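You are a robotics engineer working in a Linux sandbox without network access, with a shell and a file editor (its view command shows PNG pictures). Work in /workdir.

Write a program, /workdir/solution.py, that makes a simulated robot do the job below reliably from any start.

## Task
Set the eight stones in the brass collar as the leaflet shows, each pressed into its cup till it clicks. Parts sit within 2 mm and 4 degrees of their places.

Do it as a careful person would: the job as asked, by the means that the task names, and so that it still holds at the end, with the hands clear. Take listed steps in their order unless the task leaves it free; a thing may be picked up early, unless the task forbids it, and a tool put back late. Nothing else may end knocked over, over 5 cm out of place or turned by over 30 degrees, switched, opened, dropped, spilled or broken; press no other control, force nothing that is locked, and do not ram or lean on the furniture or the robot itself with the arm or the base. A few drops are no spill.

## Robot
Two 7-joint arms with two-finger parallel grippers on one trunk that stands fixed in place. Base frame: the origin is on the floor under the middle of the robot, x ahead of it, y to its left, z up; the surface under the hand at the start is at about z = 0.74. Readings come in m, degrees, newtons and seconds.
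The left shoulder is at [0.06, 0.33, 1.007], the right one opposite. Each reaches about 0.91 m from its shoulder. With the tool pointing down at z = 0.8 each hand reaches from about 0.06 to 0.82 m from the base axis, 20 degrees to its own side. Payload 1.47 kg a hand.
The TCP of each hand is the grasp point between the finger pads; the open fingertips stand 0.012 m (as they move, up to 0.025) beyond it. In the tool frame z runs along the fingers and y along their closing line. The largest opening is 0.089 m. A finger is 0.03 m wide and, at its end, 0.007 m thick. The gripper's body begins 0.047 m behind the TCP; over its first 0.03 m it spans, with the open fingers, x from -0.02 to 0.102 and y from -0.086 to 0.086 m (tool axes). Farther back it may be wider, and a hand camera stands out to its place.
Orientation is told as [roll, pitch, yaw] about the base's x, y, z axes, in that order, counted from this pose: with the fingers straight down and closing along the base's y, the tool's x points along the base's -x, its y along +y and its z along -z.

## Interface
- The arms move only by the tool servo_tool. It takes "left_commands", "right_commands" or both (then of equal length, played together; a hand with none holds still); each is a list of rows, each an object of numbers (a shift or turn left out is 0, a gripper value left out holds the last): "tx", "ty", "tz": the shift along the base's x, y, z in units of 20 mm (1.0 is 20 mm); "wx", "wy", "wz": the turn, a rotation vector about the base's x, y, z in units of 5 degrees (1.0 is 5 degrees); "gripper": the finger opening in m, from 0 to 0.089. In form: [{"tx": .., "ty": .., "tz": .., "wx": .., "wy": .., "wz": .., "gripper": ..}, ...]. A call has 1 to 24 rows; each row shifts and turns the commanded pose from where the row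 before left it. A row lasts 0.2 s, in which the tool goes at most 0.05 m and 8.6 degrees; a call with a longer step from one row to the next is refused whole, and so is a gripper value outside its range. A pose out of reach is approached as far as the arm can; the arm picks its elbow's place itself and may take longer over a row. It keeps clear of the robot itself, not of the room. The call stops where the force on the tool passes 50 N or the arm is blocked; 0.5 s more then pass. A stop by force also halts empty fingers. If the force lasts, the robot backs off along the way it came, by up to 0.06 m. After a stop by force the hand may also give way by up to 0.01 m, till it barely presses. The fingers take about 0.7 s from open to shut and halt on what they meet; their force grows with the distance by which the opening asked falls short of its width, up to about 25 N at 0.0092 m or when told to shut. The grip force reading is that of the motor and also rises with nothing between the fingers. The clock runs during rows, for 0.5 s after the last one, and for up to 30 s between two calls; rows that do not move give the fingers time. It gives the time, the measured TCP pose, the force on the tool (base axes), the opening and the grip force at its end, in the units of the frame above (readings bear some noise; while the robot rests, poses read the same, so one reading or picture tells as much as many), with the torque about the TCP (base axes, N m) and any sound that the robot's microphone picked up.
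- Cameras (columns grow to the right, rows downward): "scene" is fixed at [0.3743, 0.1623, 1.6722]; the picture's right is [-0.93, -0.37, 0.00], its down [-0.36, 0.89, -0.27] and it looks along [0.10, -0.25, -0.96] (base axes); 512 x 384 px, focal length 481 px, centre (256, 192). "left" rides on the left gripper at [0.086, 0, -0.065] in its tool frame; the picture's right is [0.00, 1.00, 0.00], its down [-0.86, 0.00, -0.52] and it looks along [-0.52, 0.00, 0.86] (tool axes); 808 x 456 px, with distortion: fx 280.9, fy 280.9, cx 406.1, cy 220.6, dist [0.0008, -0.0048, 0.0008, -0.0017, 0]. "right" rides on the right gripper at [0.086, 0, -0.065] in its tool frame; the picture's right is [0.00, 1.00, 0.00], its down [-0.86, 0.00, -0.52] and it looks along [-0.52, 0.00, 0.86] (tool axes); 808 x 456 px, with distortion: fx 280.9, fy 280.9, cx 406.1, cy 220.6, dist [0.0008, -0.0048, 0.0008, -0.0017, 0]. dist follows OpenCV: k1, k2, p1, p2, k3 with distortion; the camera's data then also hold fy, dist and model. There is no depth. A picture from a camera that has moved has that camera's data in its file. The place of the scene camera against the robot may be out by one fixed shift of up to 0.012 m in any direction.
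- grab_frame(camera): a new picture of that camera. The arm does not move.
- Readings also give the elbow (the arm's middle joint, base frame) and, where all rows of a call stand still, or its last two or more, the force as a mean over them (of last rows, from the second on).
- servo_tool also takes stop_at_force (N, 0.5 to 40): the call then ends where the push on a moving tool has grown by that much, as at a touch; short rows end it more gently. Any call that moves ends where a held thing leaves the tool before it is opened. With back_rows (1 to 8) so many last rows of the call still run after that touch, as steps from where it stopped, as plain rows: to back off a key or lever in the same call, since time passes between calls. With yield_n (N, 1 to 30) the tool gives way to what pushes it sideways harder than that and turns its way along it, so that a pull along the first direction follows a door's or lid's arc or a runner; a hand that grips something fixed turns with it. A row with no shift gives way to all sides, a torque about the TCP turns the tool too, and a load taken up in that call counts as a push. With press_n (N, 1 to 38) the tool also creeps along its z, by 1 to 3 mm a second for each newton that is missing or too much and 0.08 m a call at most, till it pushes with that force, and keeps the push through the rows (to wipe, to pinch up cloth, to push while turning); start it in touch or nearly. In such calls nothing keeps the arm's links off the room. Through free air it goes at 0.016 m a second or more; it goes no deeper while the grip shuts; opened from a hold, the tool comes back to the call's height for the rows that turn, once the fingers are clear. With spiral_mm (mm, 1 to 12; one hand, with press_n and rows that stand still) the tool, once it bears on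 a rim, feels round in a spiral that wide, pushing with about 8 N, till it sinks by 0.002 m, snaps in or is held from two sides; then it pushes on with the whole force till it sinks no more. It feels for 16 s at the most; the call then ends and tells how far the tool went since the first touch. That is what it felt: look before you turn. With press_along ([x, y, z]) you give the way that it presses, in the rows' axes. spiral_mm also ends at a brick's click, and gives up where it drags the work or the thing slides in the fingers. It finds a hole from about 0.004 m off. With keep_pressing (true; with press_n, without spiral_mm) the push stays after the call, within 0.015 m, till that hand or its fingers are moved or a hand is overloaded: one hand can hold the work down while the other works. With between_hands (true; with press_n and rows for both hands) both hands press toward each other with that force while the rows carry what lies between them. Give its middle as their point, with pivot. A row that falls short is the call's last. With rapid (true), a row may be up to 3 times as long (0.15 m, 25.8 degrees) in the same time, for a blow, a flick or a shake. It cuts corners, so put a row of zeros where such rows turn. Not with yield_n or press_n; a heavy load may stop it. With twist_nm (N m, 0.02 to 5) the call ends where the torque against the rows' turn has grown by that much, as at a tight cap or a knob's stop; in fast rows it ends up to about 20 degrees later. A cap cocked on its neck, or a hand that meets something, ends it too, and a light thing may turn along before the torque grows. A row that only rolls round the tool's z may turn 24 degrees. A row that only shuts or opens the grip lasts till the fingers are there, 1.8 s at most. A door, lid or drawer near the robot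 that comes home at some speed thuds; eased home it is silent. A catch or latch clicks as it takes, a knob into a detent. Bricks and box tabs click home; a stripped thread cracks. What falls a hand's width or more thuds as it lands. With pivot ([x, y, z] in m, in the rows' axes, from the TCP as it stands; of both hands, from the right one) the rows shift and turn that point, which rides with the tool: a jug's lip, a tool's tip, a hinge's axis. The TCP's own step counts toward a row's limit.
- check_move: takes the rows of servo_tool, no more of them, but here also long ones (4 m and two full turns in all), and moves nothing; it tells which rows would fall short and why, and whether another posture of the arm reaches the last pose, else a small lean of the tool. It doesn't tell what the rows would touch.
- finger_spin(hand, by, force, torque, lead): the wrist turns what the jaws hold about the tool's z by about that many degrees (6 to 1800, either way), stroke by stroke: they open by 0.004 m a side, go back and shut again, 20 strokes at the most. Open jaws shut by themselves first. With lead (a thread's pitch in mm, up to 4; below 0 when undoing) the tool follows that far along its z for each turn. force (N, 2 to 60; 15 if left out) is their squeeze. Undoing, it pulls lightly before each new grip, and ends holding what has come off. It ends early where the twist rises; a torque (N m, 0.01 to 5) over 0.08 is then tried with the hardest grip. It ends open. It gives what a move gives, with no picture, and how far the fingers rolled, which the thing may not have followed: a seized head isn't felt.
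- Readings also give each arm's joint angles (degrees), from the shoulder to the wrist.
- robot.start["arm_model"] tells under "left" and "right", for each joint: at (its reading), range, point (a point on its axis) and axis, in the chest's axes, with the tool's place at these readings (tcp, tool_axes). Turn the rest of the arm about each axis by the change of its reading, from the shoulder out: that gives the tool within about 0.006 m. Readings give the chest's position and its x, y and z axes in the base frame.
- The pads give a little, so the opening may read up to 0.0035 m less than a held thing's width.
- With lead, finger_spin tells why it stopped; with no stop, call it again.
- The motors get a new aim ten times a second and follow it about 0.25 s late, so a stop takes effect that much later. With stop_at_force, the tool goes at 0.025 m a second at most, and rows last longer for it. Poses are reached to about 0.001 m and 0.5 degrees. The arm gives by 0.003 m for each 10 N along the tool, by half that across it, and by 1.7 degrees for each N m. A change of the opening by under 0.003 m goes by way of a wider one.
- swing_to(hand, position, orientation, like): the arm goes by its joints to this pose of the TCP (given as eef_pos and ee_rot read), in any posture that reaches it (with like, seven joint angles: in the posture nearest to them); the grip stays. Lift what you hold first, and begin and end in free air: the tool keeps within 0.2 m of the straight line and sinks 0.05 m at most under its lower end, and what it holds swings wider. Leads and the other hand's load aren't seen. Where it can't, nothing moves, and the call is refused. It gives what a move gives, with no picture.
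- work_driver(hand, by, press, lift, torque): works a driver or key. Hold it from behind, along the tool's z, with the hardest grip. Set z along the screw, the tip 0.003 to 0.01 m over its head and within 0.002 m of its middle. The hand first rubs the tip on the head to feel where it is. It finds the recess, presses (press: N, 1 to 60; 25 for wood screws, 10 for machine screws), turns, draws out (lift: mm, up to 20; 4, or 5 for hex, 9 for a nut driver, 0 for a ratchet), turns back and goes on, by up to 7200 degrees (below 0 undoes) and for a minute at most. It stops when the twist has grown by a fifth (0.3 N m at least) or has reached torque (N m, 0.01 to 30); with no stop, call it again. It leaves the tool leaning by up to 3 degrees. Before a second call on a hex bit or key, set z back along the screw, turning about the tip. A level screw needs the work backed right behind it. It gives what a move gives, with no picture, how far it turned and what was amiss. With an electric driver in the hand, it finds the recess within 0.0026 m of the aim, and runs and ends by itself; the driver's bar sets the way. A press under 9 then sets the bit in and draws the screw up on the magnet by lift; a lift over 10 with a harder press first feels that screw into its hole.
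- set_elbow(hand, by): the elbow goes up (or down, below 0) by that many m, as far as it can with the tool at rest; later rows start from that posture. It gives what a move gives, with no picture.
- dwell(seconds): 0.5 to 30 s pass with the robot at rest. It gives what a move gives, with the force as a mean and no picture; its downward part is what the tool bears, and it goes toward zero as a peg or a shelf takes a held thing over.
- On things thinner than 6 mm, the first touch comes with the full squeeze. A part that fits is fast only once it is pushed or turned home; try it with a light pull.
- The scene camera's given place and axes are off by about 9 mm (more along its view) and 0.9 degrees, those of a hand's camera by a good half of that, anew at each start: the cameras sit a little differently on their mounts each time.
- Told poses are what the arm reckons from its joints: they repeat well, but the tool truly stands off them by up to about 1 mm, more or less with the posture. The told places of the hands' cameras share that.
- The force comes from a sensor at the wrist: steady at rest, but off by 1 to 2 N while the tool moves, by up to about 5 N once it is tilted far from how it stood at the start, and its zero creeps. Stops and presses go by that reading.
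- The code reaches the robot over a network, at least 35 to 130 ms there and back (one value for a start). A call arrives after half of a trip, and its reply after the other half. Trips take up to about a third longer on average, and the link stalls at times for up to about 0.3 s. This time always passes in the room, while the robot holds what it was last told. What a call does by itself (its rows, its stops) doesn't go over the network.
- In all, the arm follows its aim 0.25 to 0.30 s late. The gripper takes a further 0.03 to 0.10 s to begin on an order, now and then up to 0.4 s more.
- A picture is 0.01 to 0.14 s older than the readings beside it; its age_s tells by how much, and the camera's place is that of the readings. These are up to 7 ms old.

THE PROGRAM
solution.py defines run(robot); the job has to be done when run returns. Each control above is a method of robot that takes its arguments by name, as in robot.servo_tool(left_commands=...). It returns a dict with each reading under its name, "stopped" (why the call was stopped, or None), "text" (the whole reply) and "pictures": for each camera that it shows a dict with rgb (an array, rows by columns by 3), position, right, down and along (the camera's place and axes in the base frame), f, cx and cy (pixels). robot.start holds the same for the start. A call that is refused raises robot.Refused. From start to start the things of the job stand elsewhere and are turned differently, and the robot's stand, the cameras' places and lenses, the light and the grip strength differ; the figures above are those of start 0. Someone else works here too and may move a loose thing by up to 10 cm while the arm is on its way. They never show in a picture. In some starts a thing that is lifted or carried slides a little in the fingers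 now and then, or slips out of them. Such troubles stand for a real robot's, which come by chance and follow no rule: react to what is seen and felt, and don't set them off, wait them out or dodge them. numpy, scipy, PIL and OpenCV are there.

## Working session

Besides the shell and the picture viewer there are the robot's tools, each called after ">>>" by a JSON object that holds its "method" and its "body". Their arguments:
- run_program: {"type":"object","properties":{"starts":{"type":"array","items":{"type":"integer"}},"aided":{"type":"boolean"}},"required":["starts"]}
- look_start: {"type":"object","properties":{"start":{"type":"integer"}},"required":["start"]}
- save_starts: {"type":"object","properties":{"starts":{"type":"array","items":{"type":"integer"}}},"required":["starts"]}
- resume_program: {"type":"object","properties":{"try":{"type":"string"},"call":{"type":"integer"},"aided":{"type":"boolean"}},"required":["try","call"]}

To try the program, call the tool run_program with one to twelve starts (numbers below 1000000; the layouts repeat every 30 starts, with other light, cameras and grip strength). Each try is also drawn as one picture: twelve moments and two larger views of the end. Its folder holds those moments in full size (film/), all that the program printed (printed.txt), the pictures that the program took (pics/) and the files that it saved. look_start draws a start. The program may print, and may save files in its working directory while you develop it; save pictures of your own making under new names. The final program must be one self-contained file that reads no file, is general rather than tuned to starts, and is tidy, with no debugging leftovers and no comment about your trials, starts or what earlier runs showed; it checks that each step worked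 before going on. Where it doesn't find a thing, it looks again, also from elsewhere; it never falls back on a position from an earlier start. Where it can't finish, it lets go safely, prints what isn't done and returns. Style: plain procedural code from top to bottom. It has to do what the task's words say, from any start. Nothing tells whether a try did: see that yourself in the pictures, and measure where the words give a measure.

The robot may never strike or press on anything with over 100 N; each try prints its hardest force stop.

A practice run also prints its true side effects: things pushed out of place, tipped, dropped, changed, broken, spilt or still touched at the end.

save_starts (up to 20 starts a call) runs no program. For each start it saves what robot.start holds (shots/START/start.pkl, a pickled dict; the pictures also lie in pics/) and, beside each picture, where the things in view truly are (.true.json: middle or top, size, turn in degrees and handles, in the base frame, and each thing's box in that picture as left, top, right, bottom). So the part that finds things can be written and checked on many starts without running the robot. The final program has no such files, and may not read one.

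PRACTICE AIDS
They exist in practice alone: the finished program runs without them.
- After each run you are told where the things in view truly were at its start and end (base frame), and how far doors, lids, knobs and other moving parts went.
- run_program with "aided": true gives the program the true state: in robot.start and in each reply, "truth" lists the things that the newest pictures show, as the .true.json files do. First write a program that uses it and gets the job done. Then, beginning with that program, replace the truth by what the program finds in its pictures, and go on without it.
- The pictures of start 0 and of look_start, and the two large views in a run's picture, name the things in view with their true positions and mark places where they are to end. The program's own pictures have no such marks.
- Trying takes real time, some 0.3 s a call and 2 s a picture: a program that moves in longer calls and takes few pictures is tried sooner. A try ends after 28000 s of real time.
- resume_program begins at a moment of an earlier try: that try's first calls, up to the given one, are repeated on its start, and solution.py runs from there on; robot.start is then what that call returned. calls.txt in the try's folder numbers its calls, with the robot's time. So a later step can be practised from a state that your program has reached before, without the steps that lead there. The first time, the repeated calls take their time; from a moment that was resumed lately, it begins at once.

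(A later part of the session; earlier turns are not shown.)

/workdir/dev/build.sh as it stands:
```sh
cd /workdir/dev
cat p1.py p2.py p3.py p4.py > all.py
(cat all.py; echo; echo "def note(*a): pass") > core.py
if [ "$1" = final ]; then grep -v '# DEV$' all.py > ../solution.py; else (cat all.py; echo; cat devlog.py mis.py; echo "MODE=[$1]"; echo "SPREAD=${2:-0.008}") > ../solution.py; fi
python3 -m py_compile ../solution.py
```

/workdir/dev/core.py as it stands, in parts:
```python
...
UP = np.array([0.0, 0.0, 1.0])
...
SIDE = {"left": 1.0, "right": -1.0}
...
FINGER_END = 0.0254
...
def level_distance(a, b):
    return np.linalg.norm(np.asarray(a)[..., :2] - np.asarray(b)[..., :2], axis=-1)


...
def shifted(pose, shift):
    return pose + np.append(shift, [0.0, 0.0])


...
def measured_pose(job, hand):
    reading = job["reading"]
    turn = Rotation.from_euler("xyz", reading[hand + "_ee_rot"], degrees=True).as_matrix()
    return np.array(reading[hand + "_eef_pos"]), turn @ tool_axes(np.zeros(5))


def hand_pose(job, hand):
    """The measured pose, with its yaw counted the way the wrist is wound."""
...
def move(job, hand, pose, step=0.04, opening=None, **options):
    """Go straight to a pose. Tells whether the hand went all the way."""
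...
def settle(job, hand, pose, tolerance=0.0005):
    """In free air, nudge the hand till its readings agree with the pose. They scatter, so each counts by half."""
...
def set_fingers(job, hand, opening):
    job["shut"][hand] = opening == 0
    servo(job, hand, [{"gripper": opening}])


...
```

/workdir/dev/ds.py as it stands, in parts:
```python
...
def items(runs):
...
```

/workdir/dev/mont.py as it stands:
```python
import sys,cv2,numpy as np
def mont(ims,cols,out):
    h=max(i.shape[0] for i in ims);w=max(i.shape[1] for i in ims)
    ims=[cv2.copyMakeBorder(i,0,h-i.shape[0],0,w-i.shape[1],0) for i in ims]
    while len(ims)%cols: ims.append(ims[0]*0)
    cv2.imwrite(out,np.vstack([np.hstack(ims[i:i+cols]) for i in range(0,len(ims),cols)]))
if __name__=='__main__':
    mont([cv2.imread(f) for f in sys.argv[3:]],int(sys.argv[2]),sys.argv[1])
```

```bash
cd /workdir/dev; sed -n 420,460p p4.py; cat p2.py
```

```text
    for kind, _, _ in CUPS:
        cup = set_stone(job, kind)
        if cup is None:
            return
        job["filled"].append(cup)
    for cup in inspect(job, job["filled"]):
        print(f"A {NAME[CUPS[cup][0]]} stone clicked, but was not seen in its cup at the end.")


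def clear_hands(job):
    """Stand a stone that is still held on the table, and take the working hand away."""
    hand = job["busy"]
    if hand is not None and carries(job, hand):
        pose = hand_pose(job, hand)
        pose[2] = TABLE_Z + FINGER_END + 0.003
        put_down(job, hand, pose)
    if hand is not None:
        rest(job, hand)


def run(robot):
    robot = wrap(robot)  # DEV
    job = {"robot": robot, "reading": robot.start, "sounds": "", "busy": None, "leaflet": None, "collar": None,
           "loose": [], "filled": [], "mount": dict.fromkeys(SIDE, np.zeros(6)), "shut": dict.fromkeys(SIDE, False),
           "sag": dict.fromkeys(SIDE, 0.0), "failed": {hand: [] for hand in SIDE},
           "trust": dict.fromkeys(RADIUS, TRUST["untouched"])}
    job["aim"] = {hand: measured_pose(job, hand) for hand in SIDE}
    robot.job = job  # DEV
    for step in (set_all, clear_hands):
        try:
            step(job)
        except robot.Refused as refusal:
            print("The robot refused a move:", refusal)
    missing = [NAME[kind] for cup, (kind, _, _) in enumerate(CUPS) if cup not in job["filled"]]
    print("Stones not set: " + ", ".join(missing) if missing else "All eight stones have clicked into their cups.")
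# ---------------------------------------------------------------- pictures

def project(view, points):
    """Pixels of base-frame points; those behind the camera fall outside the picture."""
    local = (np.asarray(points) - view["origin"]) @ view["axes"].T
    depth = np.maximum(local[..., 2], 1e-6)
    x, y = np.clip(local[..., 0] / depth, -2, 2), np.clip(local[..., 1] / depth, -1.5, 1.5)
    k1, k2, p1, p2, k3 = view["dist"]
    square = x * x + y * y
    gain = 1 + square * (k1 + square * (k2 + square * k3))
    bent = np.stack([x * gain + 2 * p1 * x * y + p2 * (square + 2 * x * x),
                     y * gain + 2 * p2 * x * y + p1 * (square + 2 * y * y)], axis=-1)
    return bent * view["focal"] + view["centre"]


def on_plane(view, pixel, z):
    """Where the ray through a pixel comes down to height z."""
    bent = ((np.asarray(pixel, float) - view["centre"]) / view["focal"]).reshape(1, 1, 2)
    ray = np.append(cv2.undistortPoints(bent, np.eye(3), view["dist"]), 1.0) @ view["axes"]
    return view["origin"] + ray * (z - view["origin"][2]) / min(ray[2], -1e-3)


def sample(image, pixels, method=cv2.INTER_LINEAR, border=0):
    pixels = np.asarray(pixels, np.float32)
    grid = pixels.reshape(-1, pixels.shape[-2], 2)
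    values = cv2.remap(image, grid, None, method, borderValue=border)
    return values.reshape(pixels.shape[:-1] + image.shape[2:])


def labels_at(view, pixels):
    return sample(view["labels"], pixels, cv2.INTER_NEAREST, UNSEEN)


def remounted(view, mount):
    """The view with its camera shifted and turned (radians) in its own axes."""
    return {**view, "origin": view["origin"] + mount[:3] @ view["axes"],
            "axes": Rotation.from_rotvec(mount[3:]).as_matrix().T @ view["axes"]}


def table_grid(low, high, step, z=TABLE_Z):
    x, y = np.meshgrid(np.arange(low[0], high[0], step), np.arange(low[1], high[1], step))
    return np.stack([x, y, np.full_like(x, z)], axis=-1)


def table_colour(view, rgb):
    """The commonest greenish colour where the picture shows the table's plane in front of the robot."""
    colours = sample(rgb, project(view, table_grid((0.3, -0.45), (0.85, 0.45), 0.005))).reshape(-1, 3)
    colours = colours[colours[:, 1] > 0.3 * np.percentile(rgb[..., 1], 80)] + 1.0
    if len(colours) < 50:
        return np.median(rgb, axis=(0, 1)) + 1.0
    tints = np.log(colours[:, ::2] / colours[:, 1:2])
    trials = tints[::max(1, len(tints) // 200)]
    near = np.linalg.norm(tints - trials[:, None], axis=2) < 0.05
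    greenish = np.where(2 * trials[:, 0] + trials[:, 1] < -0.15, 1.0, 0.2)
    return np.median(colours[near[np.argmax(near.sum(axis=1) * greenish)]], axis=0)


def read_picture(picture):
    """A view: the camera's model, a class for each pixel and the colour planes that edges are found in."""
    left, _, right = np.linalg.svd([picture["right"], picture["down"], picture["along"]])
    view = {"origin": np.array(picture["position"], float), "axes": left @ right,
            "focal": np.array([picture["f"], picture.get("fy", picture["f"])]),
            "centre": np.array([picture["cx"], picture["cy"]]),
            "dist": np.array(picture.get("dist", np.zeros(5)), float)}
    rgb = cv2.GaussianBlur(np.asarray(picture["rgb"], np.float32), (0, 0), 0.7)
    balanced = (rgb / table_colour(view, rgb) + 0.05).astype(np.float32)
    light = balanced[..., 1]
    reddish, bluish = np.log(balanced[..., 0] / light), np.log(balanced[..., 2] / light)
    from_table = np.hypot(reddish, bluish)
    from_white = np.hypot(reddish - WHITE_TINT[0], bluish - WHITE_TINT[1])
    hue = (np.degrees(np.arctan2(bluish - WHITE_TINT[1], reddish - WHITE_TINT[0])) + 120) % 360 - 120
    labels = np.full(light.shape, OTHER, np.uint8)
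    labels[(from_table < np.minimum(0.2, from_white)) & (light > 0.33)] = TABLE
    labels[(from_white < np.minimum(0.22, from_table)) & (light > 0.6)] = PAPER
    for kind, (low, high) in HUES.items():
        labels[(hue >= low) & (hue < high) & (from_table > 0.24) & (from_white > 0.26)] = kind
    glare = (labels <= PAPER) & (rgb[..., 0] > 235) & (rgb[..., 0] > 0.97 * rgb[..., 1])
    labels[glare | ((labels <= TABLE) & (light > 1.4) & (reddish > 0.06) & (reddish > bluish))] = BRASS
    view.update(labels=labels, tones=np.sqrt(balanced), gold=reddish - bluish,
                chroma=np.ascontiguousarray(balanced[..., ::2] - light[..., None]))
    return view


def scan_lines(pixels, normals, reach):
    """Lines of quarter-pixel steps across an expected edge, running 4 pixels past the reach."""
    return pixels[:, None] + normals[:, None] * np.arange(-reach - 4.0, reach + 4.1, 0.25)[:, None]


def steepness(image, lines):
    return np.linalg.norm(gaussian_filter1d(sample(image, lines), 2.5, axis=1, order=1), axis=2)


def highest_peaks(lines, score, allowed=True):
    """The pixel and the height of the highest peak of the score on each line."""
    peaks = (score * (allowed & (score >= np.roll(score, 1, axis=1)) & (score >= np.roll(score, -1, axis=1))))[:, 16:-16]
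    return lines[np.arange(len(lines)), 16 + peaks.argmax(axis=1)], peaks.max(axis=1)


# ---------------------------------------------------------------- finding the collar

def collar_template(angle, step, half):
    """The collar from above: 1 on the brass and below 0 in a band round it."""
    def cells(points):
        return np.round((turned(points, angle)[:, :2] / step + half) * 16).astype(np.int32)

    mask = np.zeros((2 * half + 1, 2 * half + 1), np.uint8)
    plate = np.vstack([plate_edge(np.linspace(-58, 58, 30)), plate_end(1),
                       NECK_RADIUS * heading(np.linspace(68, -68, 30)), plate_end(-1)[::-1]])
    cv2.fillPoly(mask, [cells(plate)], 1, shift=4)
    cv2.fillPoly(mask, [cells(cup_floor(7) + PENDANT_RADIUS * heading(np.arange(0.0, 360.0, 20.0)))], 1, shift=4)
    for side in (1, -1):
        cv2.polylines(mask, [cells(NECK_RADIUS * heading(side * np.linspace(68, 166, 20)))], False, 1, shift=4)
    return (1.6 * mask - 0.6 * cv2.dilate(mask, np.ones((11, 11), np.uint8))).astype(np.float32)


def spot_collar(view):
    """The place where the collar's shape best matches the brass in a view, or None."""
    step, half, low = 0.002, 74, np.array([0.05, -0.62])
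    labels = labels_at(view, project(view, table_grid(low, (1.05, 0.62), step, TABLE_Z + PLATE_TOP)))
    evidence = (labels == BRASS).astype(np.float32) - (labels == TABLE)
    best, place = 0.0, None
    for angle in np.arange(0.0, 360.0, 4.0):
        template = collar_template(angle, step, half)
        _, score, _, corner = cv2.minMaxLoc(cv2.matchTemplate(evidence, template, cv2.TM_CCORR))
        if score > max(best, 0.25 * np.abs(template).sum()):
            best, place = score, np.array([*(low + (np.array(corner) + half) * step), angle])
    return place


def trace_collar(view, place, reach, filled):
    """Match the collar's curves in a view: their points in the collar's frame, pixels and normals."""
    points, tangents, thickness, cups = collar_curves()
    rays = unit(to_local(place, view["origin"]) - points)
    at_rim_height = points + rays * (RIM_TOP - PLATE_TOP) / rays[:, 2:]
    shown = ~np.isin(cups, filled) & ((cups < 0) | (reach <= 3))
    for cup, (kind, _, _) in enumerate(CUPS):
        shown &= (cups >= 0) | (level_distance(at_rim_height, cup_floor(cup)) > RADIUS[kind] + 0.0028)
    outward = unit(np.cross(tangents, rays))
    side_wall_shows = (cups < 0) & (thickness == 0) & (outward[:, 2] < 0)
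    points = points + thickness[:, None] * outward - PLATE_WALL * np.outer(side_wall_shows, UP)
    pixels = project(view, to_base(place, points))
    along = project(view, to_base(place, points + 1e-4 * tangents)) - pixels
    normals = unit(along[:, ::-1] * [-1, 1] + 1e-12)
    lines = scan_lines(pixels, normals, reach)
    inside, outside = (labels_at(view, lines + step * normals[:, None]) for step in (-2.0, 2.5))
    paleness = 12 * gaussian_filter1d(sample(view["gold"], lines), 4, axis=1, order=2, truncate=6, mode="nearest")
    on_rim = cups[:, None] >= 0
    allowed = (inside == BRASS) & np.where(on_rim, np.isin(outside, [BRASS, RED]), outside == TABLE)
    pixels, heights = highest_peaks(lines, np.where(on_rim, paleness, steepness(view["chroma"], lines)), allowed)
    found = shown & (heights > 0.004)
    return points[found], pixels[found], normals[found]


def collar_misses(view, place, match):
    points, pixels, normals = match
    return ((project(view, to_base(place, points)) - pixels) * normals).sum(axis=1)


def fit_collar(views, place, filled, leeway, reaches=(12, 6, 3, 2)):
    """Fit the collar's place, an error of the camera's mount and a small shift of each view.

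    Gives None unless enough of the collar's edges are seen where the fit puts them.
    """
    if place is None:
        return None
    doubt = np.append(leeway, np.full(3 * len(views), 0.0002))
    guess = np.concatenate([place, np.zeros(len(doubt) - 3)])

    def posed(values):
        return [remounted(view, values[3:9] + np.append(shift, np.zeros(3)))
                for view, shift in zip(views, values[9:].reshape(-1, 3))]

    def misses(scaled, matches):
        values = guess + scaled * doubt
        return np.concatenate([collar_misses(view, values[:3], match) for view, match in zip(posed(values), matches)])

    def residuals(scaled, matches, width):
        miss = misses(scaled, matches)
        return np.append(miss / (1 + (miss / width) ** 2) ** 0.35, 0.7 * scaled)

    scaled = np.zeros(len(doubt))
    for reach in reaches:
        values = guess + scaled * doubt
        matches = [trace_collar(view, values[:3], reach, filled) for view in posed(values)]
        if sum(len(points) for points, _, _ in matches) < 32:
            return None
        scaled = least_squares(residuals, scaled, args=(matches, reach / 4), x_scale="jac", max_nfev=15).x
    values = guess + scaled * doubt
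    miss = np.abs(misses(scaled, matches))
    if np.median(miss) > 0.7 or any(collar_doubt(view, values[:3]) > 0.1 for view in posed(values)):
        return None
    return {"place": values[:3], "mount": values[3:9], "views": posed(values), "edges": int((miss < 1).sum()),
            "miss": np.median(miss)}


def best_fit(fits):
    """Of these fits of the collar, the one that has the most edges to show for itself, or None."""
    return max((fit for fit in fits if fit is not None and fit["edges"] >= 50), key=lambda fit: fit["edges"], default=None)


def collar_doubt(view, place):
    """The share of the plate and pendant at which the view, away from the fingers, shows bare table instead."""
    angles = np.linspace(-62, 62, 32)
    points = np.vstack([0.070 * heading(angles), 0.080 * heading(angles), 0.090 * heading(0.9 * angles),
                        cup_floor(7) + 0.011 * heading(np.arange(0.0, 360.0, 15.0))])
    pixels = project(view, to_base(place, points + PLATE_TOP * UP))
    right, down = ((pixels - view["centre"]) / view["focal"]).T
    labels = labels_at(view, pixels)[(down < 0.05) | (np.abs(right) > 0.5 + 0.6 * down)]
    return np.sum(labels == TABLE) / max(40, np.sum(labels != UNSEEN))


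# ---------------------------------------------------------------- finding the stones

def spot_stones(view, collar):
    """Patches of a stone's colour and size that lie on the table or the collar, as (kind, foot)."""
    stones = []
    for kind in RADIUS:
        mask = cv2.morphologyEx((view["labels"] == kind).astype(np.uint8), cv2.MORPH_CLOSE, np.ones((3, 3), np.uint8))
        for contour in cv2.findContours(mask, cv2.RETR_EXTERNAL, cv2.CHAIN_APPROX_NONE)[0]:
            if cv2.contourArea(contour) < 12:
                continue
            patch = cv2.drawContours(np.zeros_like(mask), [contour], -1, 1, cv2.FILLED)
            depth = cv2.distanceTransform(patch, cv2.DIST_L2, 5)
            middle = np.argwhere(depth > 0.6 * depth.max()).mean(axis=0)[::-1]
            foot = on_plane(view, middle, TABLE_Z + 0.0065) - 0.0065 * UP
            distance = np.linalg.norm(foot - view["origin"])
            if not (0.2 < foot[0] < 0.92 and abs(foot[1]) < 0.55 and distance < 0.7):
                continue
            outline = cv2.convexHull(project(view, foot + stone_hull(kind)).astype(np.float32))
            size = depth.max() / max(1.0, cv2.pointPolygonTest(outline, tuple(map(float, middle)), True))
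            spokes = outline[:, 0] - middle
            spokes = np.linspace(spokes, np.roll(spokes, 1, axis=0), 3, endpoint=False)
            ring = labels_at(view, middle + 1.5 * spokes + 3 * unit(spokes))
            if level_distance(foot, collar) < 0.14:
                likely = size > 0.45 and np.isin(ring, [TABLE, BRASS, *RADIUS]).mean() > 0.5
            else:
                ground = (ring == TABLE).mean()
                likely = (size > 0.6 and ground > 0.5 and (distance < 0.45 or size * ground > 0.75)
                          and cv2.contourArea(contour) < 1.8 * cv2.contourArea(outline))
            if likely and size < 1.45 and np.isin(ring, [PAPER, UNSEEN]).mean() < 0.15:
                stones.append((kind, foot))
    return stones


def outline_merit(view, kind, pixels, normals):
    """How well outlines (one to a row) follow an edge, and have the stone's colour inside but not outside."""
    step = sample(view["tones"], pixels + 1.2 * normals) - sample(view["tones"], pixels - 1.2 * normals)
    inside, outside = ((labels_at(view, pixels + out * normals) == kind).mean(axis=-1) for out in (-4.0, 3.0))
    return np.sqrt(np.linalg.norm(step, axis=-1)).mean(axis=-1) + 0.3 * (inside - outside)


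def fit_stone(views, kind, foot, axis=UP, reach=8, sunk=0.0):
    """Shift a stone, by about reach pixels at the most, till its outline fits. Its lowest part, up to sunk, is hidden.

    One view leaves its height as it is. Gives also the share that has its colour (cover), the outline's mean
    miss in pixels, and what is left of that miss when each view may shift by itself (misshape).
    """
    hull = np.maximum(stone_hull(kind, axis), [-1.0, -1.0, sunk])
    normals = heading(np.arange(0.0, 360.0, 9.0))[:, :2]
    free = np.array([1.0, 1.0, len(views) > 1])

    def outlines(shift):
        clouds = [project(view, foot + shift * free + hull) for view in views]
        return np.array([cloud[np.argmax(cloud @ normals.T, axis=0)] for cloud in clouds])

    def misses(shift, edges):
        return ((outlines(shift) - edges) * normals).sum(axis=2)

    def residuals(shift, edges):
        miss = misses(shift, edges)
        return np.append(miss / (1 + (miss / 0.7) ** 2) ** 0.3, 50 * shift)

    shift = np.zeros(3)
    for span in (reach, 0):
        offsets = np.mgrid[-span:span + 1, -span:span + 1].T.reshape(-1, 1, 2)
        edges = []
        for view, pixels in zip(views, outlines(shift)):
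            best = offsets[outline_merit(view, kind, pixels + offsets, normals).argmax()]
            lines = scan_lines(pixels + best, normals, 2)
            edges.append(highest_peaks(lines, steepness(view["tones"], lines))[0])
        shift = least_squares(residuals, shift, args=(edges,), x_scale=0.002, max_nfev=15).x
    cover = np.mean([labels_at(view, np.linspace(pixels, pixels.mean(axis=0), 5)[1:4]) == kind
                     for view, pixels in zip(views, outlines(shift))])
    miss = misses(shift, edges)
    return {"kind": kind, "foot": foot + shift * free, "axis": axis, "cover": cover, "miss": np.abs(miss).mean(),
            "misshape": np.abs(miss - miss @ normals @ np.linalg.pinv(normals)).mean()}


def fit_lie(views, kind, foot, leeway, trust):
    """Fit a stone that stands on its foot, lies on its side or rests on its dome, up to leeway over the table.

    trust is the head start, in pixels of miss, that standing on its foot has.
    """
    def fit(axis):
        stone = fit_stone(views, kind, foot, axis, 14)
        height = np.clip(stone["foot"][2], TABLE_Z, TABLE_Z + leeway)
        stone["doubt"] = stone["misshape"] + 100 * abs(stone["foot"][2] - height) - trust * (axis[2] == 1)
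        stone["dz"] = stone["foot"][2] - TABLE_Z  # DEV
        stone["foot"][2] = height
        return stone

    stones = [fit(axis) for axis in (UP, -UP, *heading(np.arange(0.0, 360.0, 12.0)))]
    note('lie', [(s['axis'], s['misshape'], s['dz'] * 1000, s['doubt']) for s in [stones[0], *sorted(stones[1:], key=lambda s: s['doubt'])[:1]]], stones[0]['cover'])  # DEV
    return min(stones, key=lambda stone: stone["doubt"])


# ---------------------------------------------------------------- finding the leaflet

def spot_leaflet(views):
    """The place at which the leaflet's sheet covers paper and has bare table round its lower part, or None."""
    across = np.linspace(-1.0, 1.0, 9) * (LEAFLET_HALF_WIDTH - 0.008)
    sheet = [(z * LEAFLET_SLOPE, y, z) for y in across for z in (0.007, 0.02, 0.06, 0.12)]
    around = [(x, y, 0.0) for y in across for x in (-0.008, -0.025)]
    around += [(z * LEAFLET_SLOPE, side * (LEAFLET_HALF_WIDTH + out), z)
               for side in (1, -1) for out in (0.01, 0.03) for z in (0.004, 0.02, 0.06, 0.12)]
    points = np.array(sheet + around)
    weights = np.append(np.ones(len(sheet)), -np.ones(len(around))) / len(points)
    place, best = np.array([0.72, 0.03, 0.0]), 0.0
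    for span, counts in (((0.24, 0.32, 28.0), (33, 23, 15)), ((0.018, 0.04, 4.0), (10, 13, 7))):
        xs, ys, angles = (middle + np.linspace(-half, half, count) for middle, half, count in zip(place, span, counts))
        shifts = np.array(list(itertools.product(xs, ys, [TABLE_Z])))
        for angle in angles:
            labels = np.array([labels_at(view, project(view, shifts[:, None] + turned(points, angle))) for view in views])
            paper, table = (labels == PAPER).sum(axis=0), (labels == TABLE).sum(axis=0)
            scores = (paper - table) / (paper + table + 0.2) @ weights
            if scores.max() > best:
                place, best = np.append(shifts[scores.argmax(), :2], angle), scores.max()
    note('leaflet', place, best)  # DEV
    return place if best > 0.35 else None


def leaflet_distance(leaflet, points):
    """How far points lie outside the leaflet and its stand."""
    x, y, z = np.moveaxis(to_local(leaflet, points), -1, 0)
    return np.maximum.reduce([(z * LEAFLET_SLOPE - x) / np.hypot(1.0, LEAFLET_SLOPE),
                              np.abs(y) - LEAFLET_HALF_WIDTH, z - LEAFLET_HEIGHT])
```

```bash
cd /workdir/dev; cat devlog.py mis.py ed.py lc.py rng.sh; ls ../runs | tail -30 | tr '\n' ' '
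```

```text
import pickle,numpy as np,time
N=[0]
def fmt(a):
    if isinstance(a,(float,np.floating)): return f'{a:.3f}'.rstrip('0') if abs(a)<1 else f'{a:.1f}'
    if isinstance(a,(list,tuple,np.ndarray)): return '['+' '.join(fmt(x) for x in a)+']'
    return str(a)
def note(*a):
    with open('notes.txt','a') as f: f.write(f'{N[0]} '+' '.join(fmt(x) for x in a)+'\n')
class wrap:
    def __init__(s,r): s.r=r;s.start=r.start;s.Refused=r.Refused;s.job=None
    def __getattr__(s,n):
        def f(**k):
            N[0]+=1
            r=getattr(s.r,n)(**k)
            d={a:b for a,b in r.items() if a!='pictures'}
            j={a:b for a,b in s.job.items() if a in('mount','collar','filled','leaflet','loose')} if n=='grab_frame' else None
            with open('calls.pkl','ab') as fh: pickle.dump((N[0],n,k,d,j),fh)
            if n not in('grab_frame','set_elbow','dwell'):
                ex=[l for l in r['text'].split('\n') if not l.startswith(('t:','left_','right_','chest','left joints','right joints','stops so far','hardest'))]
                if ex and ex!=['heard: snap']: note('   !',n,[e[:150] for e in ex])
            return r
        return f

def mischief(job):
    """dev only: tip stones over / drop them on the collar"""
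    import random
    rnd=random.Random(int(abs(job['collar'][0])*1e6))
    def ready(kind):
        for _ in range(4):
            p=best_plan(job,kind)
            if p is None: return None
            if 'axis' in p['stone']: return p['stone']
            examine(job,p)
    def carry(p):
        if np.isfinite(p['price']) and pick(job,p) is not None: put_down(job,p['hand'],p['put'])
        look_from_above(job,job['busy'])
    for kind,what in MODE:
        s=ready(kind)
        if s is None: continue
        note('MISCHIEF',NAME[kind],what);job['trust'][kind]=0.
        if what in('side','dome'):
            p=plan_stop_over(job,s,[(16.,-.002,.0012,0.)],TIPPED_GRIP);carry(p)
            if what=='dome':
                s=nearest_loose(job,kind,p['put'][:3],.08)
                if s is None: continue
                examine(job,plan_stone(job,s));s=nearest_loose(job,kind,p['put'][:3],.08)
                if s is None or s.get('axis',UP)[2]!=0: continue
                p=plan_stone({**job,'loose':[o for o in job['loose'] if o is not s]},{**s,'axis':-s['axis']});p['stone']=s;carry(p)
        else:
            goal=cup_place(job,what)+[rnd.uniform(-1,1)*SPREAD,rnd.uniform(-1,1)*SPREAD,.022]
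            p=plan_carry(job,s,goal,SETTING_GRIPS)
            if np.isfinite(p['price']) and pick(job,p) is not None:
                travel(job,p['hand'],p['put']);release(job,p['hand'])
            look_from_above(job,job['busy'])
    if MODE: note('MISCHIEF over')
def sub(f,a,b):
    s=open(f).read(); assert s.count(a)==1,(f,a,s.count(a)); open(f,'w').write(s.replace(a,b))
def fn(f,name,new):
    import re
    s=open(f).read()
    m=re.search(r'^def '+name+r'\(.*?(?=^\S|\Z)',s,re.S|re.M); assert m,name
    open(f,'w').write(s[:m.start()]+(new.strip('\n')+'\n\n\n' if new.strip() else '')+s[m.end():])
import pickle,numpy as np,json,glob,os,functools
from PIL import Image
np.set_printoptions(precision=3,suppress=True,linewidth=170)
@functools.lru_cache(None)
def load(run):
    out=[]
    with open(run+'/calls.pkl','rb') as f:
        while True:
            try: out.append(pickle.load(f))
            except EOFError: break
    return out
def grabs(run): return [c[0] for c in load(run) if c[1]=='grab_frame']
def pic(run,n):
    ps=sorted([p for p in glob.glob(f'{run}/pics/*.png') if not os.path.basename(p).startswith('000_')],key=lambda p:int(os.path.basename(p).split('_')[0]))
    g=grabs(run)
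    p=ps[len(ps)-len(g)+g.index(n)]
    d=json.load(open(p[:-4]+'.json'))
    d['rgb']=np.array(Image.open(p).convert('RGB'))
    return p.split('_')[-1][:-4],d
def state(run,n): return load(run)[n-1][4]
def truth(run,n): return load(run)[n-1][3].get('truth')
def reading(run,n):
    return [c[3] for c in load(run)[:n] if c[1]!='grab_frame' and 't' in c[3]][-1]
awk -v a=$2 -v b=$3 '$1>=a && $1<=b' ../runs/$1/notes.txt | grep -v -E " elbow | inhand | collar \[" | cut -c1-${4:-170}; echo
020_start48 020_start49 020_start56 020_start57 020_start58 020_start59 021_start60 021_start61 021_start62 021_start63 021_start64 021_start65 021_start66 021_start67 021_start68 021_start69 021_start70 021_start71 022_start72 022_start73 022_start74 022_start75 022_start76 022_start77 022_start78 022_start79 022_start80 022_start81 022_start82 022_start83 
```

```bash
cd /workdir/dev; sh rng.sh 022_start81 270 340 200; echo ------; sh rng.sh 022_start75 280 470 200
```

```text
273 press 0.003 snap [0.469 0.124 -0.072] [-2.0 -1.9 6.2]
279 seated [[5 0.545 0.582 0.742]]
279 PLAN green left 6 [-15.0 -0.008 0.004 3.0] 4.9 [0.695 0.317 0.773 175.8 -15.0] [0.38 -0.083 0.775 25.9 -15.0]
296 lie [[[0. 0. 1.0] 0.408 0.364 0.145] [[-0. -0. -1.0] 0.455 -1.7 0.622]] 0.831
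296 PLAN green left 6 [-15.0 -0.008 0.004 3.0] 4.5 [0.696 0.319 0.773 176.0 -15.0] [0.38 -0.083 0.775 25.9 -15.0]
300 low [0.51 0.682 0.137] 0.58 0.733
301    ! servo_tool [stopped in row 8 (left hand): the force on the tool changed by as much as was asked; the commanded pose now lies on the row's line, as far along as th]
301 sag left -0.141 -15.0 [0. 0. 0.4]
306 held 0.014 [-9.1 1.5 30.8] [-0.21 1.5 -0.056] 0.688 0.383
323 press 0.003  [-0.028 -0.021 -0.539] [-1.2 1.6 5.5]
324 press 0.006  [0.072 -0.121 -0.639] [-3.1 3.7 11.5]
325 press 0.009  [0.172 -0.221 -0.639] [-5.1 6.1 17.8]
329 FAILED insert missed
333 PLAN green left None [0. -0.011 0.007 2.5] 5.3 [0.373 -0.085 0.772 17.1 0.] [0.39 -0.005 0.772 24.9 0.]

------
289 press 0.003  [0.839 -0.383 -0.949] [-1.9 0.5 5.0]
290 press 0.006  [0.839 -0.483 -1.0] [-3.3 1.8 11.0]
291 press 0.009  [0.939 -0.583 -1.1] [-6.0 3.1 17.8]
295 FAILED insert missed
299 PLAN green left None [0. -0.011 0.007 2.5] 5.3 [0.427 0.107 0.772 39.2 0.] [0.491 0.073 0.772 39.4 0.]
309 lie [[[0. 0. 1.0] 0.552 3.0 0.552] [[0.309 0.951 0.] 0.524 2.2 0.524]] 0.861
309 PLAN green left None [0. -0.011 0.005 1.5] 4.3 [0.431 0.102 0.772 71.8 0.] [0.491 0.073 0.77 39.4 0.]
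313 low [0.016 -0.603 0.] 0.576 0.758
320 held 0.014 [-10.9 -0.57 29.6] [-0.524 -0.592 0.] 0.625 0.458
323    ! servo_tool [stopped in row 10 (left hand): the force on the tool changed by as much as was asked; the commanded pose now lies on the row's line, as far along as t]
330 PLAN green left 5 [0. -0.007 0.005 0.5] 0.598 [0.495 0.076 0.77 39.5 0.] [0.429 0.108 0.772 38.9 0.]
340 lie [[[0. 0. 1.0] 0.173 -0.38 0.211] [[-0. -0. -1.0] 0.205 -2.3 0.438]] 0.953
340 PLAN green left 5 [0. -0.007 0.005 0.5] 0.598 [0.496 0.076 0.77 39.5 0.] [0.429 0.108 0.772 38.9 0.]
344 low [0.401 -0.224 0.] 0.748 0.925
345    ! servo_tool [stopped in row 6 (left hand): the force on the tool changed by as much as was asked; the commanded pose now lies on the row's line, as far along as th]
345 sag left -0.219 0. [-0.2 -0.1 0.7]
350 held 0.014 [-6.9 0.575 29.7] [0.045 0.711 0.] 0.434 0.917
362 press 0.003 snap [0.046 0.248 -0.148] [-2.7 1.5 7.6]
368 seated [[5 0.208 0.618 0.833]]
368 PLAN green right None [-22.0 -0.006 0.002 1.0] 4.4 [0.719 -0.146 0.771 -83.1 -22.0] [0.582 -0.063 0.771 -53.6 -22.0]
381 lie [[[0. 0. 1.0] 0.186 -0.487 0.235] [[-0. -0. -1.0] 0.209 -2.5 0.459]] 0.85
381 PLAN green right None [-22.0 -0.006 0.002 1.0] 4.4 [0.721 -0.147 0.771 -83.2 -22.0] [0.582 -0.063 0.771 -53.6 -22.0]
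385 low [0.125 -0.022 0.051] 0.242 0.85
386    ! servo_tool [stopped in row 6 (right hand): the force on the tool changed by as much as was asked; the commanded pose now lies on the row's line, as far along as t]
386 sag right -0.045 -22.0 [-0.1 1.0 0.8]
392 held 0.014 [-7.9 -0.237 30.5] [0.047 -0.038 0.019] 0.416 0.833
396    ! servo_tool [stopped in row 10 (right hand): the force on the tool changed by as much as was asked; the commanded pose now lies on the row's line, as far along as ]
403 PLAN green left 6 [0. -0.007 0.005 0.5] 1.2 [0.574 -0.064 0.77 32.1 0.] [0.577 0.14 0.772 121.3 0.]
415 lie [[[0. 0. 1.0] 0.188 -0.519 0.24] [[-0. -0. -1.0] 0.2 -2.4 0.445]] 0.944
415 PLAN green left 6 [0. -0.007 0.005 0.5] 0.907 [0.575 -0.064 0.77 32.2 0.] [0.577 0.14 0.772 121.3 0.]
419 low [0.132 -0.166 0.] 0.577 0.942
420    ! servo_tool [stopped in row 8 (left hand): the force on the tool changed by as much as was asked; the commanded pose now lies on the row's line, as far along as th]
420 sag left -0.097 0. [-0.5 -0.2 0.6]
425 held 0.014 [-7.2 -0.098 30.1] [0.189 0.278 0.] 0.565 0.883
428    ! servo_tool [stopped in row 7 (left hand): the held thing left the tool; the commanded pose is now the measured one]
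428 FAILED insert missed
432 PLAN green left None [0. 0. 0.007 2.0] 5.0 [0.564 0.102 0.772 44.7 0.] [0.58 -0.04 0.772 36.6 0.]
442 lie [[[0. 0. 1.0] 0.714 1.4 0.714] [[-0.105 -0.995 0.] 0.597 0.203 0.597]] 0.983
443 SEARCH left [0.45 0.2 1.1 5.0 0.]
447 SEARCH right [0.45 -0.2 1.1 -5.0 0.]
451 SEARCH left [0.524 0.131 0.83 25.1 0.]
454 SEARCH left [0.491 0.136 0.83 140.1 0.]
461 SEARCH right [0.522 0.072 0.83 -4.6 0.]
464 SEARCH right [0.54 0.081 0.83 -119.6 0.]
```

```bash
cd /workdir/dev; cat hs.py tr.py t8.py; ls ../runs/022_start81
```

```text
import glob,re,sys
for R in sorted(glob.glob('../runs/'+sys.argv[1])):
    out=[];sag={'left':0,'right':0}
    for l in open(f'{R}/notes.txt'):
        w=l.split()
        if w[1]=='PLAN': kind,hand,cup=w[2:5];tilt=float(w[5][1:]);felt=''
        if w[1]=='sag' and w[2]!='NOT': sag[hand]=float(w[3]);felt=f's{sag[hand]:+.1f}'
        if w[1]=='held':
            z=float(re.findall(r'\[(.*?)\]',l)[0].split()[2]); out.append(f"| {w[0]} {kind[0]}{hand[0].upper()}{'f'*(cup=='None')} {felt} {z-25.3-sag[hand]:.1f}"+(f'T{tilt:.0f}' if tilt else '')+(' EMPTY' if float(w[2])<.004 else ''))
        if w[1]=='press':
            a=re.findall(r'\[(.*?)\]',l);out.append(('' if 'snap' in l else 'NO')+f"({float(a[0].split()[2]):.1f})")
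        if 'FAILED insert' in l: out.append(w[3])
    print(R[8:],' '.join(out))
from lc import *
import sys,core as K
R='../runs/'+sys.argv[1];a,b=int(sys.argv[2]),int(sys.argv[3]);names=sys.argv[4].split(',')
for n,f,k,d,j in load(R)[a-1:b]:
    h=k.get('hand') or k.get('camera') or ('left' if 'left_commands' in k else 'right' if 'right_commands' in k else None)
    if f=='grab_frame':
        print(n,'PIC',[(t['name'][:6],np.array(t['centre'])*1000,t.get('yaw')) for t in d.get('truth') or [] if any(x in t['name'] for x in names)])
    elif h: print(n,f[:5],h[0],K.hand_pose({'reading':d},h)*[1000,1000,1000,1,1],d[h+'_ft_force'],'w',d[h+'_width'],d.get('heard',''),str(d['stopped'] or '')[:30],'t',d['t'])
    else: print(n,f,d.get('heard',''))
from lc import *
import core as K, cv2,sys
from mont import mont
R='../runs/'+sys.argv[1]
PAL=np.array([[0,0,0],[90,130,90],[255,255,255],[220,170,30],[255,0,0],[0,220,220],[170,0,220],[0,200,0],[0,0,255],[99,99,99]],np.uint8)
ims=[]
for n in map(int,sys.argv[2:]):
    h,d=pic(R,n); j=state(R,n)
    v=K.remounted(K.read_picture(d),j['mount'][h])
    im=d['rgb'][...,::-1].copy()
    if j['collar'] is not None:
        m=K.trace_collar(v,j['collar'],3,j['filled'])
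        print(n,'doubt',K.collar_doubt(v,j['collar']),len(m[0]),np.median(np.abs(K.collar_misses(v,j['collar'],m))) if len(m[0]) else None)
        for p in K.project(v,K.to_base(j['collar'],K.collar_curves()[0])): cv2.circle(im,tuple(np.round(p).astype(int).tolist()),0,(255,0,0),-1)
        for p in m[1]: cv2.circle(im,tuple(np.round(p).astype(int).tolist()),1,(0,0,255),-1)
    ims+=[im,PAL[v['labels']][...,::-1]]
mont(ims,2,'a.png')
calls.pkl
calls.txt
film
film.png
notes.txt
pics
printed.txt
solution.py
```

```bash
cd /workdir/dev; python3 tr.py 022_start81 302 333 x; echo; python3 tr.py 022_start75 270 324 x | grep -v PIC; sh rng.sh 022_start75 262 290; python3 hs.py '02[12]_*' | tr '|' '\n' | grep -E "^ *[0-9]+ g[LR] " | awk '{$1="";print}' | tr '\n' '|'
```

```text
302 servo l [695.6   318.5   772.1   175.926 -15.   ] [0.1, 0.1, -0.2] w 0.0295   t 378.9
303 servo l [695.6 318.5 772.1 176.2 -15. ] [0.1, 0.1, -0.1] w 0.0175   t 379.9
304 servo l [695.6 318.5 772.1 176.2 -15. ] [0.0, 0.0, -0.2] w 0.0139   t 380.8
305 dwell 
306 PIC []
307 servo l [694.7 318.6 801.3 176.2 -15. ] [-0.1, -0.3, -0.3] w 0.0139   t 383.2
308 servo l [644.2 318.2 801.5 176.1 -15.1] [0.1, 0.2, -0.2] w 0.0139   t 384.4
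309 servo l [577.7   218.6   801.1   138.952 -15.1  ] [0.5, 0.2, -0.5] w 0.0139   t 386.4
310 servo l [510.8   118.9   801.5   101.379 -15.2  ] [0.5, 0.0, -1.0] w 0.0139   t 388.3
311 servo l [444.6  18.5 800.9  63.5 -15.2] [0.6, 0.0, -0.4] w 0.0139   t 390.3
312 servo l [378.3   -81.7   800.8    26.174 -15.2  ] [0.2, 0.1, 0.0] w 0.0139   t 392.3
313 servo l [379.1   -82.4   802.2    26.274 -15.2  ] [0.3, 0.1, 0.0] w 0.0139   t 393.1
314 dwell 
315 PIC []
316 servo l [378.9   -82.    780.5    26.274 -15.2  ] [0.3, -0.2, 0.1] w 0.0139   t 395.9
317 dwell 
318 PIC []
319 servo l [379.5   -81.    779.5    26.274 -15.2  ] [0.3, -0.3, 0.3] w 0.0139   t 398.0
320 servo l [379.9   -82.8   779.5    26.274 -15.2  ] [0.2, -0.4, 0.4] w 0.0139   t 398.8
321 servo l [380.5 -81.6 780.4  26.3 -15.2] [0.3, 0.0, 0.1] w 0.0139   t 399.6
322 servo l [380.5   -81.6   780.3    26.274 -15.2  ] [0.1, -0.1, 0.1] w 0.0139   t 400.4
323 servo l [380.    -81.9   773.4    26.274 -15.1  ] [-1.2, 1.6, 5.5] w 0.0139   t 402.3
324 servo l [380.1   -82.    773.3    26.248 -15.1  ] [-3.1, 3.7, 11.5] w 0.0139   t 403.5
325 servo l [380.2   -82.1   773.3    26.248 -15.   ] [-5.1, 6.1, 17.8] w 0.0139   t 404.7
326 servo l [380.1   -81.9   773.5    26.274 -15.2  ] [-0.3, -0.1, 1.2] w 0.0139   t 405.9
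327 servo l [380.1   -81.9   773.5    26.274 -15.2  ] [-0.2, 0.1, 0.9] w 0.0139   t 406.6
328 servo l [380.2   -81.9   773.5    26.274 -15.2  ] [0.3, -0.2, 0.4] w 0.0187   t 407.6
329 servo l [379.6   -81.8   813.8    26.274 -15.2  ] [0.1, -0.2, -0.2] w 0.0187   t 409.0
330 servo l [379.7   -81.9   813.5    26.274 -15.2  ] [0.4, -0.2, 0.0] w 0.0881   t 410.4
331 servo l [379.3   -81.6   858.1    26.274 -15.2  ] [0.2, 0.0, -0.1] w 0.0881   t 411.7
332 dwell 
333 PIC []

271 servo l [672.3  45.2 764.9  35.8   0.1] [-0.2, 0.1, 0.3] w 0.03  stopped in row 8 (left hand):  t 340.6
272 servo l [671.6  44.2 769.8  35.7   0.2] [-0.3, -0.5, 0.0] w 0.03   t 341.6
273 servo l [673.3  44.8 770.7  35.8   0.2] [-0.2, -0.3, -0.3] w 0.03   t 342.3
274 servo l [672.9  44.7 769.4  35.8   0.2] [0.0, 0.1, -0.4] w 0.03   t 343.1
275 servo l [672.7  43.6 769.4  35.7   0.2] [-0.2, -0.1, -0.2] w 0.018   t 344.0
276 servo l [673.2  44.8 769.4  35.7   0.2] [-0.4, -0.1, -0.4] w 0.014   t 345.0
277 dwell 
279 servo l [673.1  45.1 798.3  35.8   0.1] [-0.5, -0.3, -0.4] w 0.014   t 347.4
280 servo l [551.7  78.3 799.   37.7   0.2] [0.0, 0.0, -0.3] w 0.014   t 349.4
281 servo l [429.    109.7   799.7    39.199   0.3  ] [-0.9, -0.4, -0.6] w 0.014   t 351.3
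282 dwell 
284 servo l [429.2 108.4 777.4  39.2   0.3] [-0.3, -0.7, -0.3] w 0.014   t 354.2
285 dwell 
287 servo l [428.4 108.7 777.4  39.2   0.3] [-0.4, -0.5, -0.5] w 0.014   t 356.4
288 servo l [428.5 108.7 777.5  39.2   0.3] [-0.3, -0.4, -0.5] w 0.014   t 357.1
289 servo l [429.2 108.3 771.   39.2   0.4] [-1.9, 0.5, 5.0] w 0.014   t 359.1
290 servo l [429.2   108.2   770.9    39.199   0.5  ] [-3.3, 1.8, 11.0] w 0.014   t 360.3
291 servo l [429.3   108.1   770.8    39.299   0.8  ] [-6.0, 3.1, 17.8] w 0.014   t 361.4
292 servo l [429.3 108.2 771.   39.4   0.8] [-0.4, 0.0, 0.4] w 0.014   t 362.4
293 servo l [429.3 108.2 771.   39.4   0.8] [-0.6, 0.2, 0.2] w 0.014   t 363.2
294 servo l [429.3 108.1 771.   39.3   0.8] [-0.5, -0.6, -0.3] w 0.02   t 364.1
295 servo l [429.1   107.8   810.5    39.399   0.8  ] [-0.2, -0.3, -0.2] w 0.02   t 365.5
296 servo l [429.1 107.7 810.4  39.4   0.8] [-0.3, -0.2, 0.0] w 0.0876   t 366.9
297 servo l [429.9   107.4   855.3    39.299   0.8  ] [-0.5, -0.1, -0.1] w 0.0876   t 368.2
298 dwell 
300 servo l [485.3  37.5 811.5  39.4   0.3] [-0.5, -0.4, 0.3] w 0.0296   t 377.1
301 dwell 
303 servo l [427.8   107.    810.9    39.398   0.3  ] [-0.2, -0.4, -0.3] w 0.0296   t 379.5
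304 servo l [370.4   176.7   811.6    39.398   0.3  ] [-0.9, -0.2, -0.2] w 0.0296   t 380.7
305 dwell 
307 servo l [428.2 106.6 811.5  39.3   0.3] [0.2, -0.4, -0.3] w 0.0296   t 383.1
308 dwell 
310 servo l [431.    101.4   799.7    71.799   0.3  ] [-0.3, -0.3, -0.5] w 0.0296   t 394.1
311 servo l [430.8 101.2 771.6  71.6   0.3] [-0.3, -0.3, -0.3] w 0.0296   t 395.9
312 dwell 
314 servo l [432.2   100.9   771.9    71.599   0.3  ] [-0.3, -0.5, 0.0] w 0.0296   t 397.9
315 servo l [430.8   101.2   771.8    71.599   0.3  ] [-0.5, 0.0, -0.2] w 0.0296   t 398.6
316 servo l [431.5   102.2   771.9    71.599   0.3  ] [-0.4, -0.2, -0.2] w 0.0296   t 399.4
317 servo l [431.5   102.3   771.9    71.599   0.3  ] [-0.4, 0.0, 0.0] w 0.0176   t 400.4
318 servo l [431.5   102.2   771.8    71.599   0.3  ] [-0.4, 0.0, -0.3] w 0.014   t 401.4
319 dwell 
321 servo l [432.    102.1   798.1    71.599   0.3  ] [-0.5, -0.1, -0.6] w 0.014   t 403.7
322 servo l [492.2  72.6 797.7  39.6  -0.2] [-0.2, -0.3, -0.7] w 0.014   t 405.3
323 servo l [492.8  73.2 768.6  39.7  -0.2] [-0.2, -0.5, 0.1] w 0.014  stopped in row 10 (left hand): t 408.2
324 servo l [492.9  73.2 768.6  39.7  -0.2] [-0.3, -0.6, 0.0] w 0.014   t 408.9
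266 lie [[[0. 0. 1.0] 0.277 -0.808 0.057] [[-0. -0. -1.0] 0.286 -2.8 0.566]] 0.944
266 PLAN green left 5 [0. -0.007 0.005 0.5] 0.635 [0.673 0.045 0.77 35.5 0.] [0.429 0.11 0.772 39.1 0.]
270 low [-0.009 -0.085 0.] 0.572 0.85
271    ! servo_tool [stopped in row 8 (left hand): the force on the tool changed by as much as was asked; the commanded pose now lies on the row's line, as far along as t
271 sag left -0.197 0. [-0.2 0.1 0.3]
278 held 0.014 [-6.4 -0.044 29.4] [-0.05 -0.079 0.] 0.617 0.8
289 press 0.003  [0.839 -0.383 -0.949] [-1.9 0.5 5.0]
290 press 0.006  [0.839 -0.483 -1.0] [-3.3 1.8 11.0]

 gL s-0.2 4.9 (-0.4)| gL s-0.5 4.8 (-0.6)| gL s-0.2 4.5 (0.1)| gL s-0.3 5.5T8 (0.5)| gR s+0.2 4.6 (0.1)| gL s+0.2 5.6T-8 (0.4)| gR s-0.0 4.7 (0.7)| gL s-0.2 4.7 (0.4)| gL s+0.2 4.8 (0.1)| gL s+0.4 4.7 (0.2)| gL s+0.3 5.1 (0.1)| gR s+0.3 5.2 (0.1)| gL 4.5 (0.1)| gL s-0.3 4.8 (0.6)| gL s-0.1 4.6 (-0.6)| gR s-0.1 4.5 (0.4)| gR s-0.3 4.3 (0.5)| gL s+0.3 4.5 (0.8)| gL s-0.6 5.7 (0.2)| gR s-0.4 5.7T-8 (-0.3)| gL s-0.1 4.6 (0.2)| gR s-0.1 5.4T-8 (-0.8)| gL s-0.1 4.8 (0.3)| gR s-1.0 4.8 (-0.3)| gR s+0.8 5.0 (0.6)| gL s-0.2 4.5 (-0.0)| gR s+0.3 4.9 (0.1)| gR s+0.7 4.9 (0.1)| gL s-0.2 5.2 (0.3)| gL s-0.2 4.7 missed| gL s-0.1 5.2 (0.4)| gL s-0.2 4.3 NO(-0.9) NO(-1.0) NO(-1.1) missed| gL s-0.2 4.6 (-0.1)| gL s-0.1 4.9 missed| gR s+0.2 4.9 (0.7)| gL s-0.1 4.9 (0.8)| gL s-0.5 5.5 (0.5)| gR s+0.0 4.6 (0.1)| gL s-0.3 5.4 (0.3)| gL s-0.1 5.3T-8 (-0.7)| gL s+0.1 4.7 (-0.0)| gL s+0.2 5.1 (0.1)| gR s+0.7 5.4 (0.5)| gL s-0.0 4.8 (0.2)| gR s-0.4 4.6 (-0.1)| gL s-0.1 5.6T-15 NO(-0.5) NO(-0.6) NO(-0.6) missed| gL s-0.1 4.7 (0.5)| gR s-0.1 5.1 (-0.0)| gL s-0.3 5.4 (0.1)| gL s-0.4 5.5T-8 NO(1.2) (-1.1)|
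```

```bash
cd /workdir/dev; cat ph.py; ls; cat ../runs/022_start81/printed.txt | cut -c1-250 | head -30; sed -n 325,336p ../runs/022_start81/calls.txt | cut -c1-150
```

```text
from lc import *
import core as K,sys,re
from multiprocessing import Pool
def one(a):
    R,n=a
    h,d=pic(R,n); j=dict(state(R,n));T=truth(R,n);rd=reading(R,n)
    if j['collar'] is None or j['leaflet'] is None or not T or rd[h+'_finger_force']>8: return []
    v=K.remounted(K.read_picture(d),j['mount'][h]);j['loose']=[]
    K.update_stones(j,v);out=[('n',)]
    for s in j['loose']:
        if not any(t['name'].startswith(K.NAME[s['kind']]) and K.level_distance(t['centre'],s['foot'])<.01+.04*s['range'] for t in T):
            t=min(T,key=lambda t:K.level_distance(t['centre'],s['foot']))
            out.append(('PH',R[8:],n,K.NAME[s['kind']],s['foot'][:2].round(3).tolist(),round(s['range'],2),t['name'][:6],round(float(K.level_distance(t['centre'],s['foot'])),3)))
    for t in T:
        if 'stone' not in t['name']: continue
        k=[k for k in K.NAME if t['name'].startswith(K.NAME[k])][0];c=np.array(t['centre'])
        p=K.project(v,c);r,dn=(p-v['centre'])/v['focal'];rg=np.linalg.norm(c-v['origin'])
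        if K.is_set(j,k,c) or not(50<p[0]<758 and 40<p[1]<230) or rg>.55: continue
        ok=any(s['kind']==k and K.level_distance(c,s['foot'])<.01+.04*s['range'] for s in j['loose'])
        lab=v['labels'][int(p[1])-3:int(p[1])+4,int(p[0])-3:int(p[0])+4]
        out.append(('ok',) if ok else ('MISS',R[8:],n,t['name'][:6],t['tilt'],p.round().tolist(),round(rg,2),np.bincount(lab.ravel(),minlength=9).tolist()))
    return out
if __name__=='__main__':
    jobs=[(R,n) for R in sorted(sum([glob.glob('../runs/'+a) for a in sys.argv[1:]],[])) for n in grabs(R)]
    with Pool(2) as p: r=sum(p.map(one,jobs,20),[])
    from collections import Counter
    print(Counter(x[0] for x in r))
    for k in('PH','MISS'):
        for x in [x for x in r if x[0]==k][:30]: print(*x)
a.png
all.py
b.png
bak18
base.py
build.sh
col.py
core.py
crop.py
dbg.py
devlog.py
ds.py
dz.py
ed.py
edge.npy
fit1.py
fit2.py
geo.py
gl.py
hs.py
lc.py
lie.py
lied.pkl
lied.py
liee.pkl
liee.py
lief.py
m_a0.png
m_a1.png
m_b0.png
m_b1.png
mis.py
mont.py
p1.py
p2.py
p3.py
p4.py
ph.py
rep.py
rng.sh
slides.py
survey.py
t1.py
t10.py
t11.py
t12.py
t13.py
t14.py
t15.py
t16.py
t17.py
t18.py
t19.py
t2.py
t20.py
t21.py
t22.py
t23.py
t24.py
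t3.py
t4.py
t5.py
t6.py
t7.py
t8.py
t9.pkl
t9.py
t9b.py
tr.py
wp.py
Stones not set: green, blue
325 404.7 s servo_tool
326 405.9 s servo_tool
327 406.6 s servo_tool
328 407.6 s servo_tool
329 409.0 s servo_tool
330 410.4 s servo_tool
331 411.7 s servo_tool
332 412.8 s dwell
333 412.8 s grab_frame
334 416.6 s servo_tool
335 417.6 s dwell
336 417.7 s grab_frame
```

```bash
cd /workdir/dev; cat > exp1.py <<'EOF'

def run(robot):
    job = {"robot": robot, "sounds": "", "shut": dict.fromkeys(SIDE, False)}
    job["reading"]=robot.dwell(seconds=0.5)
    job["aim"] = {hand: measured_pose(job, hand) for hand in SIDE}
    h='left'
    def show():
        T=robot.grab_frame(camera=h)['truth']
        g=[t for t in T if 'green' in t['name']]
        for t in g: print({k:v for k,v in t.items() if k not in('box',)})
        return g
    g=show()
    p=hand_pose(job,h)
    c=min(g,key=lambda t:level_distance(t['centre'],p))['centre']
    top=0.742+0.01+0.42*0.007
    pose=np.array([c[0],c[1],top+FINGER_END,p[3],0.])
    move(job,h,shifted(pose,0.02*UP));set_fingers(job,h,0.)
    move(job,h,shifted(pose,0.005*UP),0.004);settle(job,h,shifted(pose,0.005*UP))
    for d in (3,2,1,0,-1,-2,-3,-4,-6,-8,-10):
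        move(job,h,shifted(pose,d*0.001*UP),0.002)
        print(d,(hand_pose(job,h)-pose)[:3].round(4)*1000,job['reading'][h+'_ft_force'],job['sounds'])
    move(job,h,shifted(pose,0.06*UP),0.01,0.08)
    show()
EOF
sh build.sh; cat core.py exp1.py > ../solution.py
```

```text
(no output)
```

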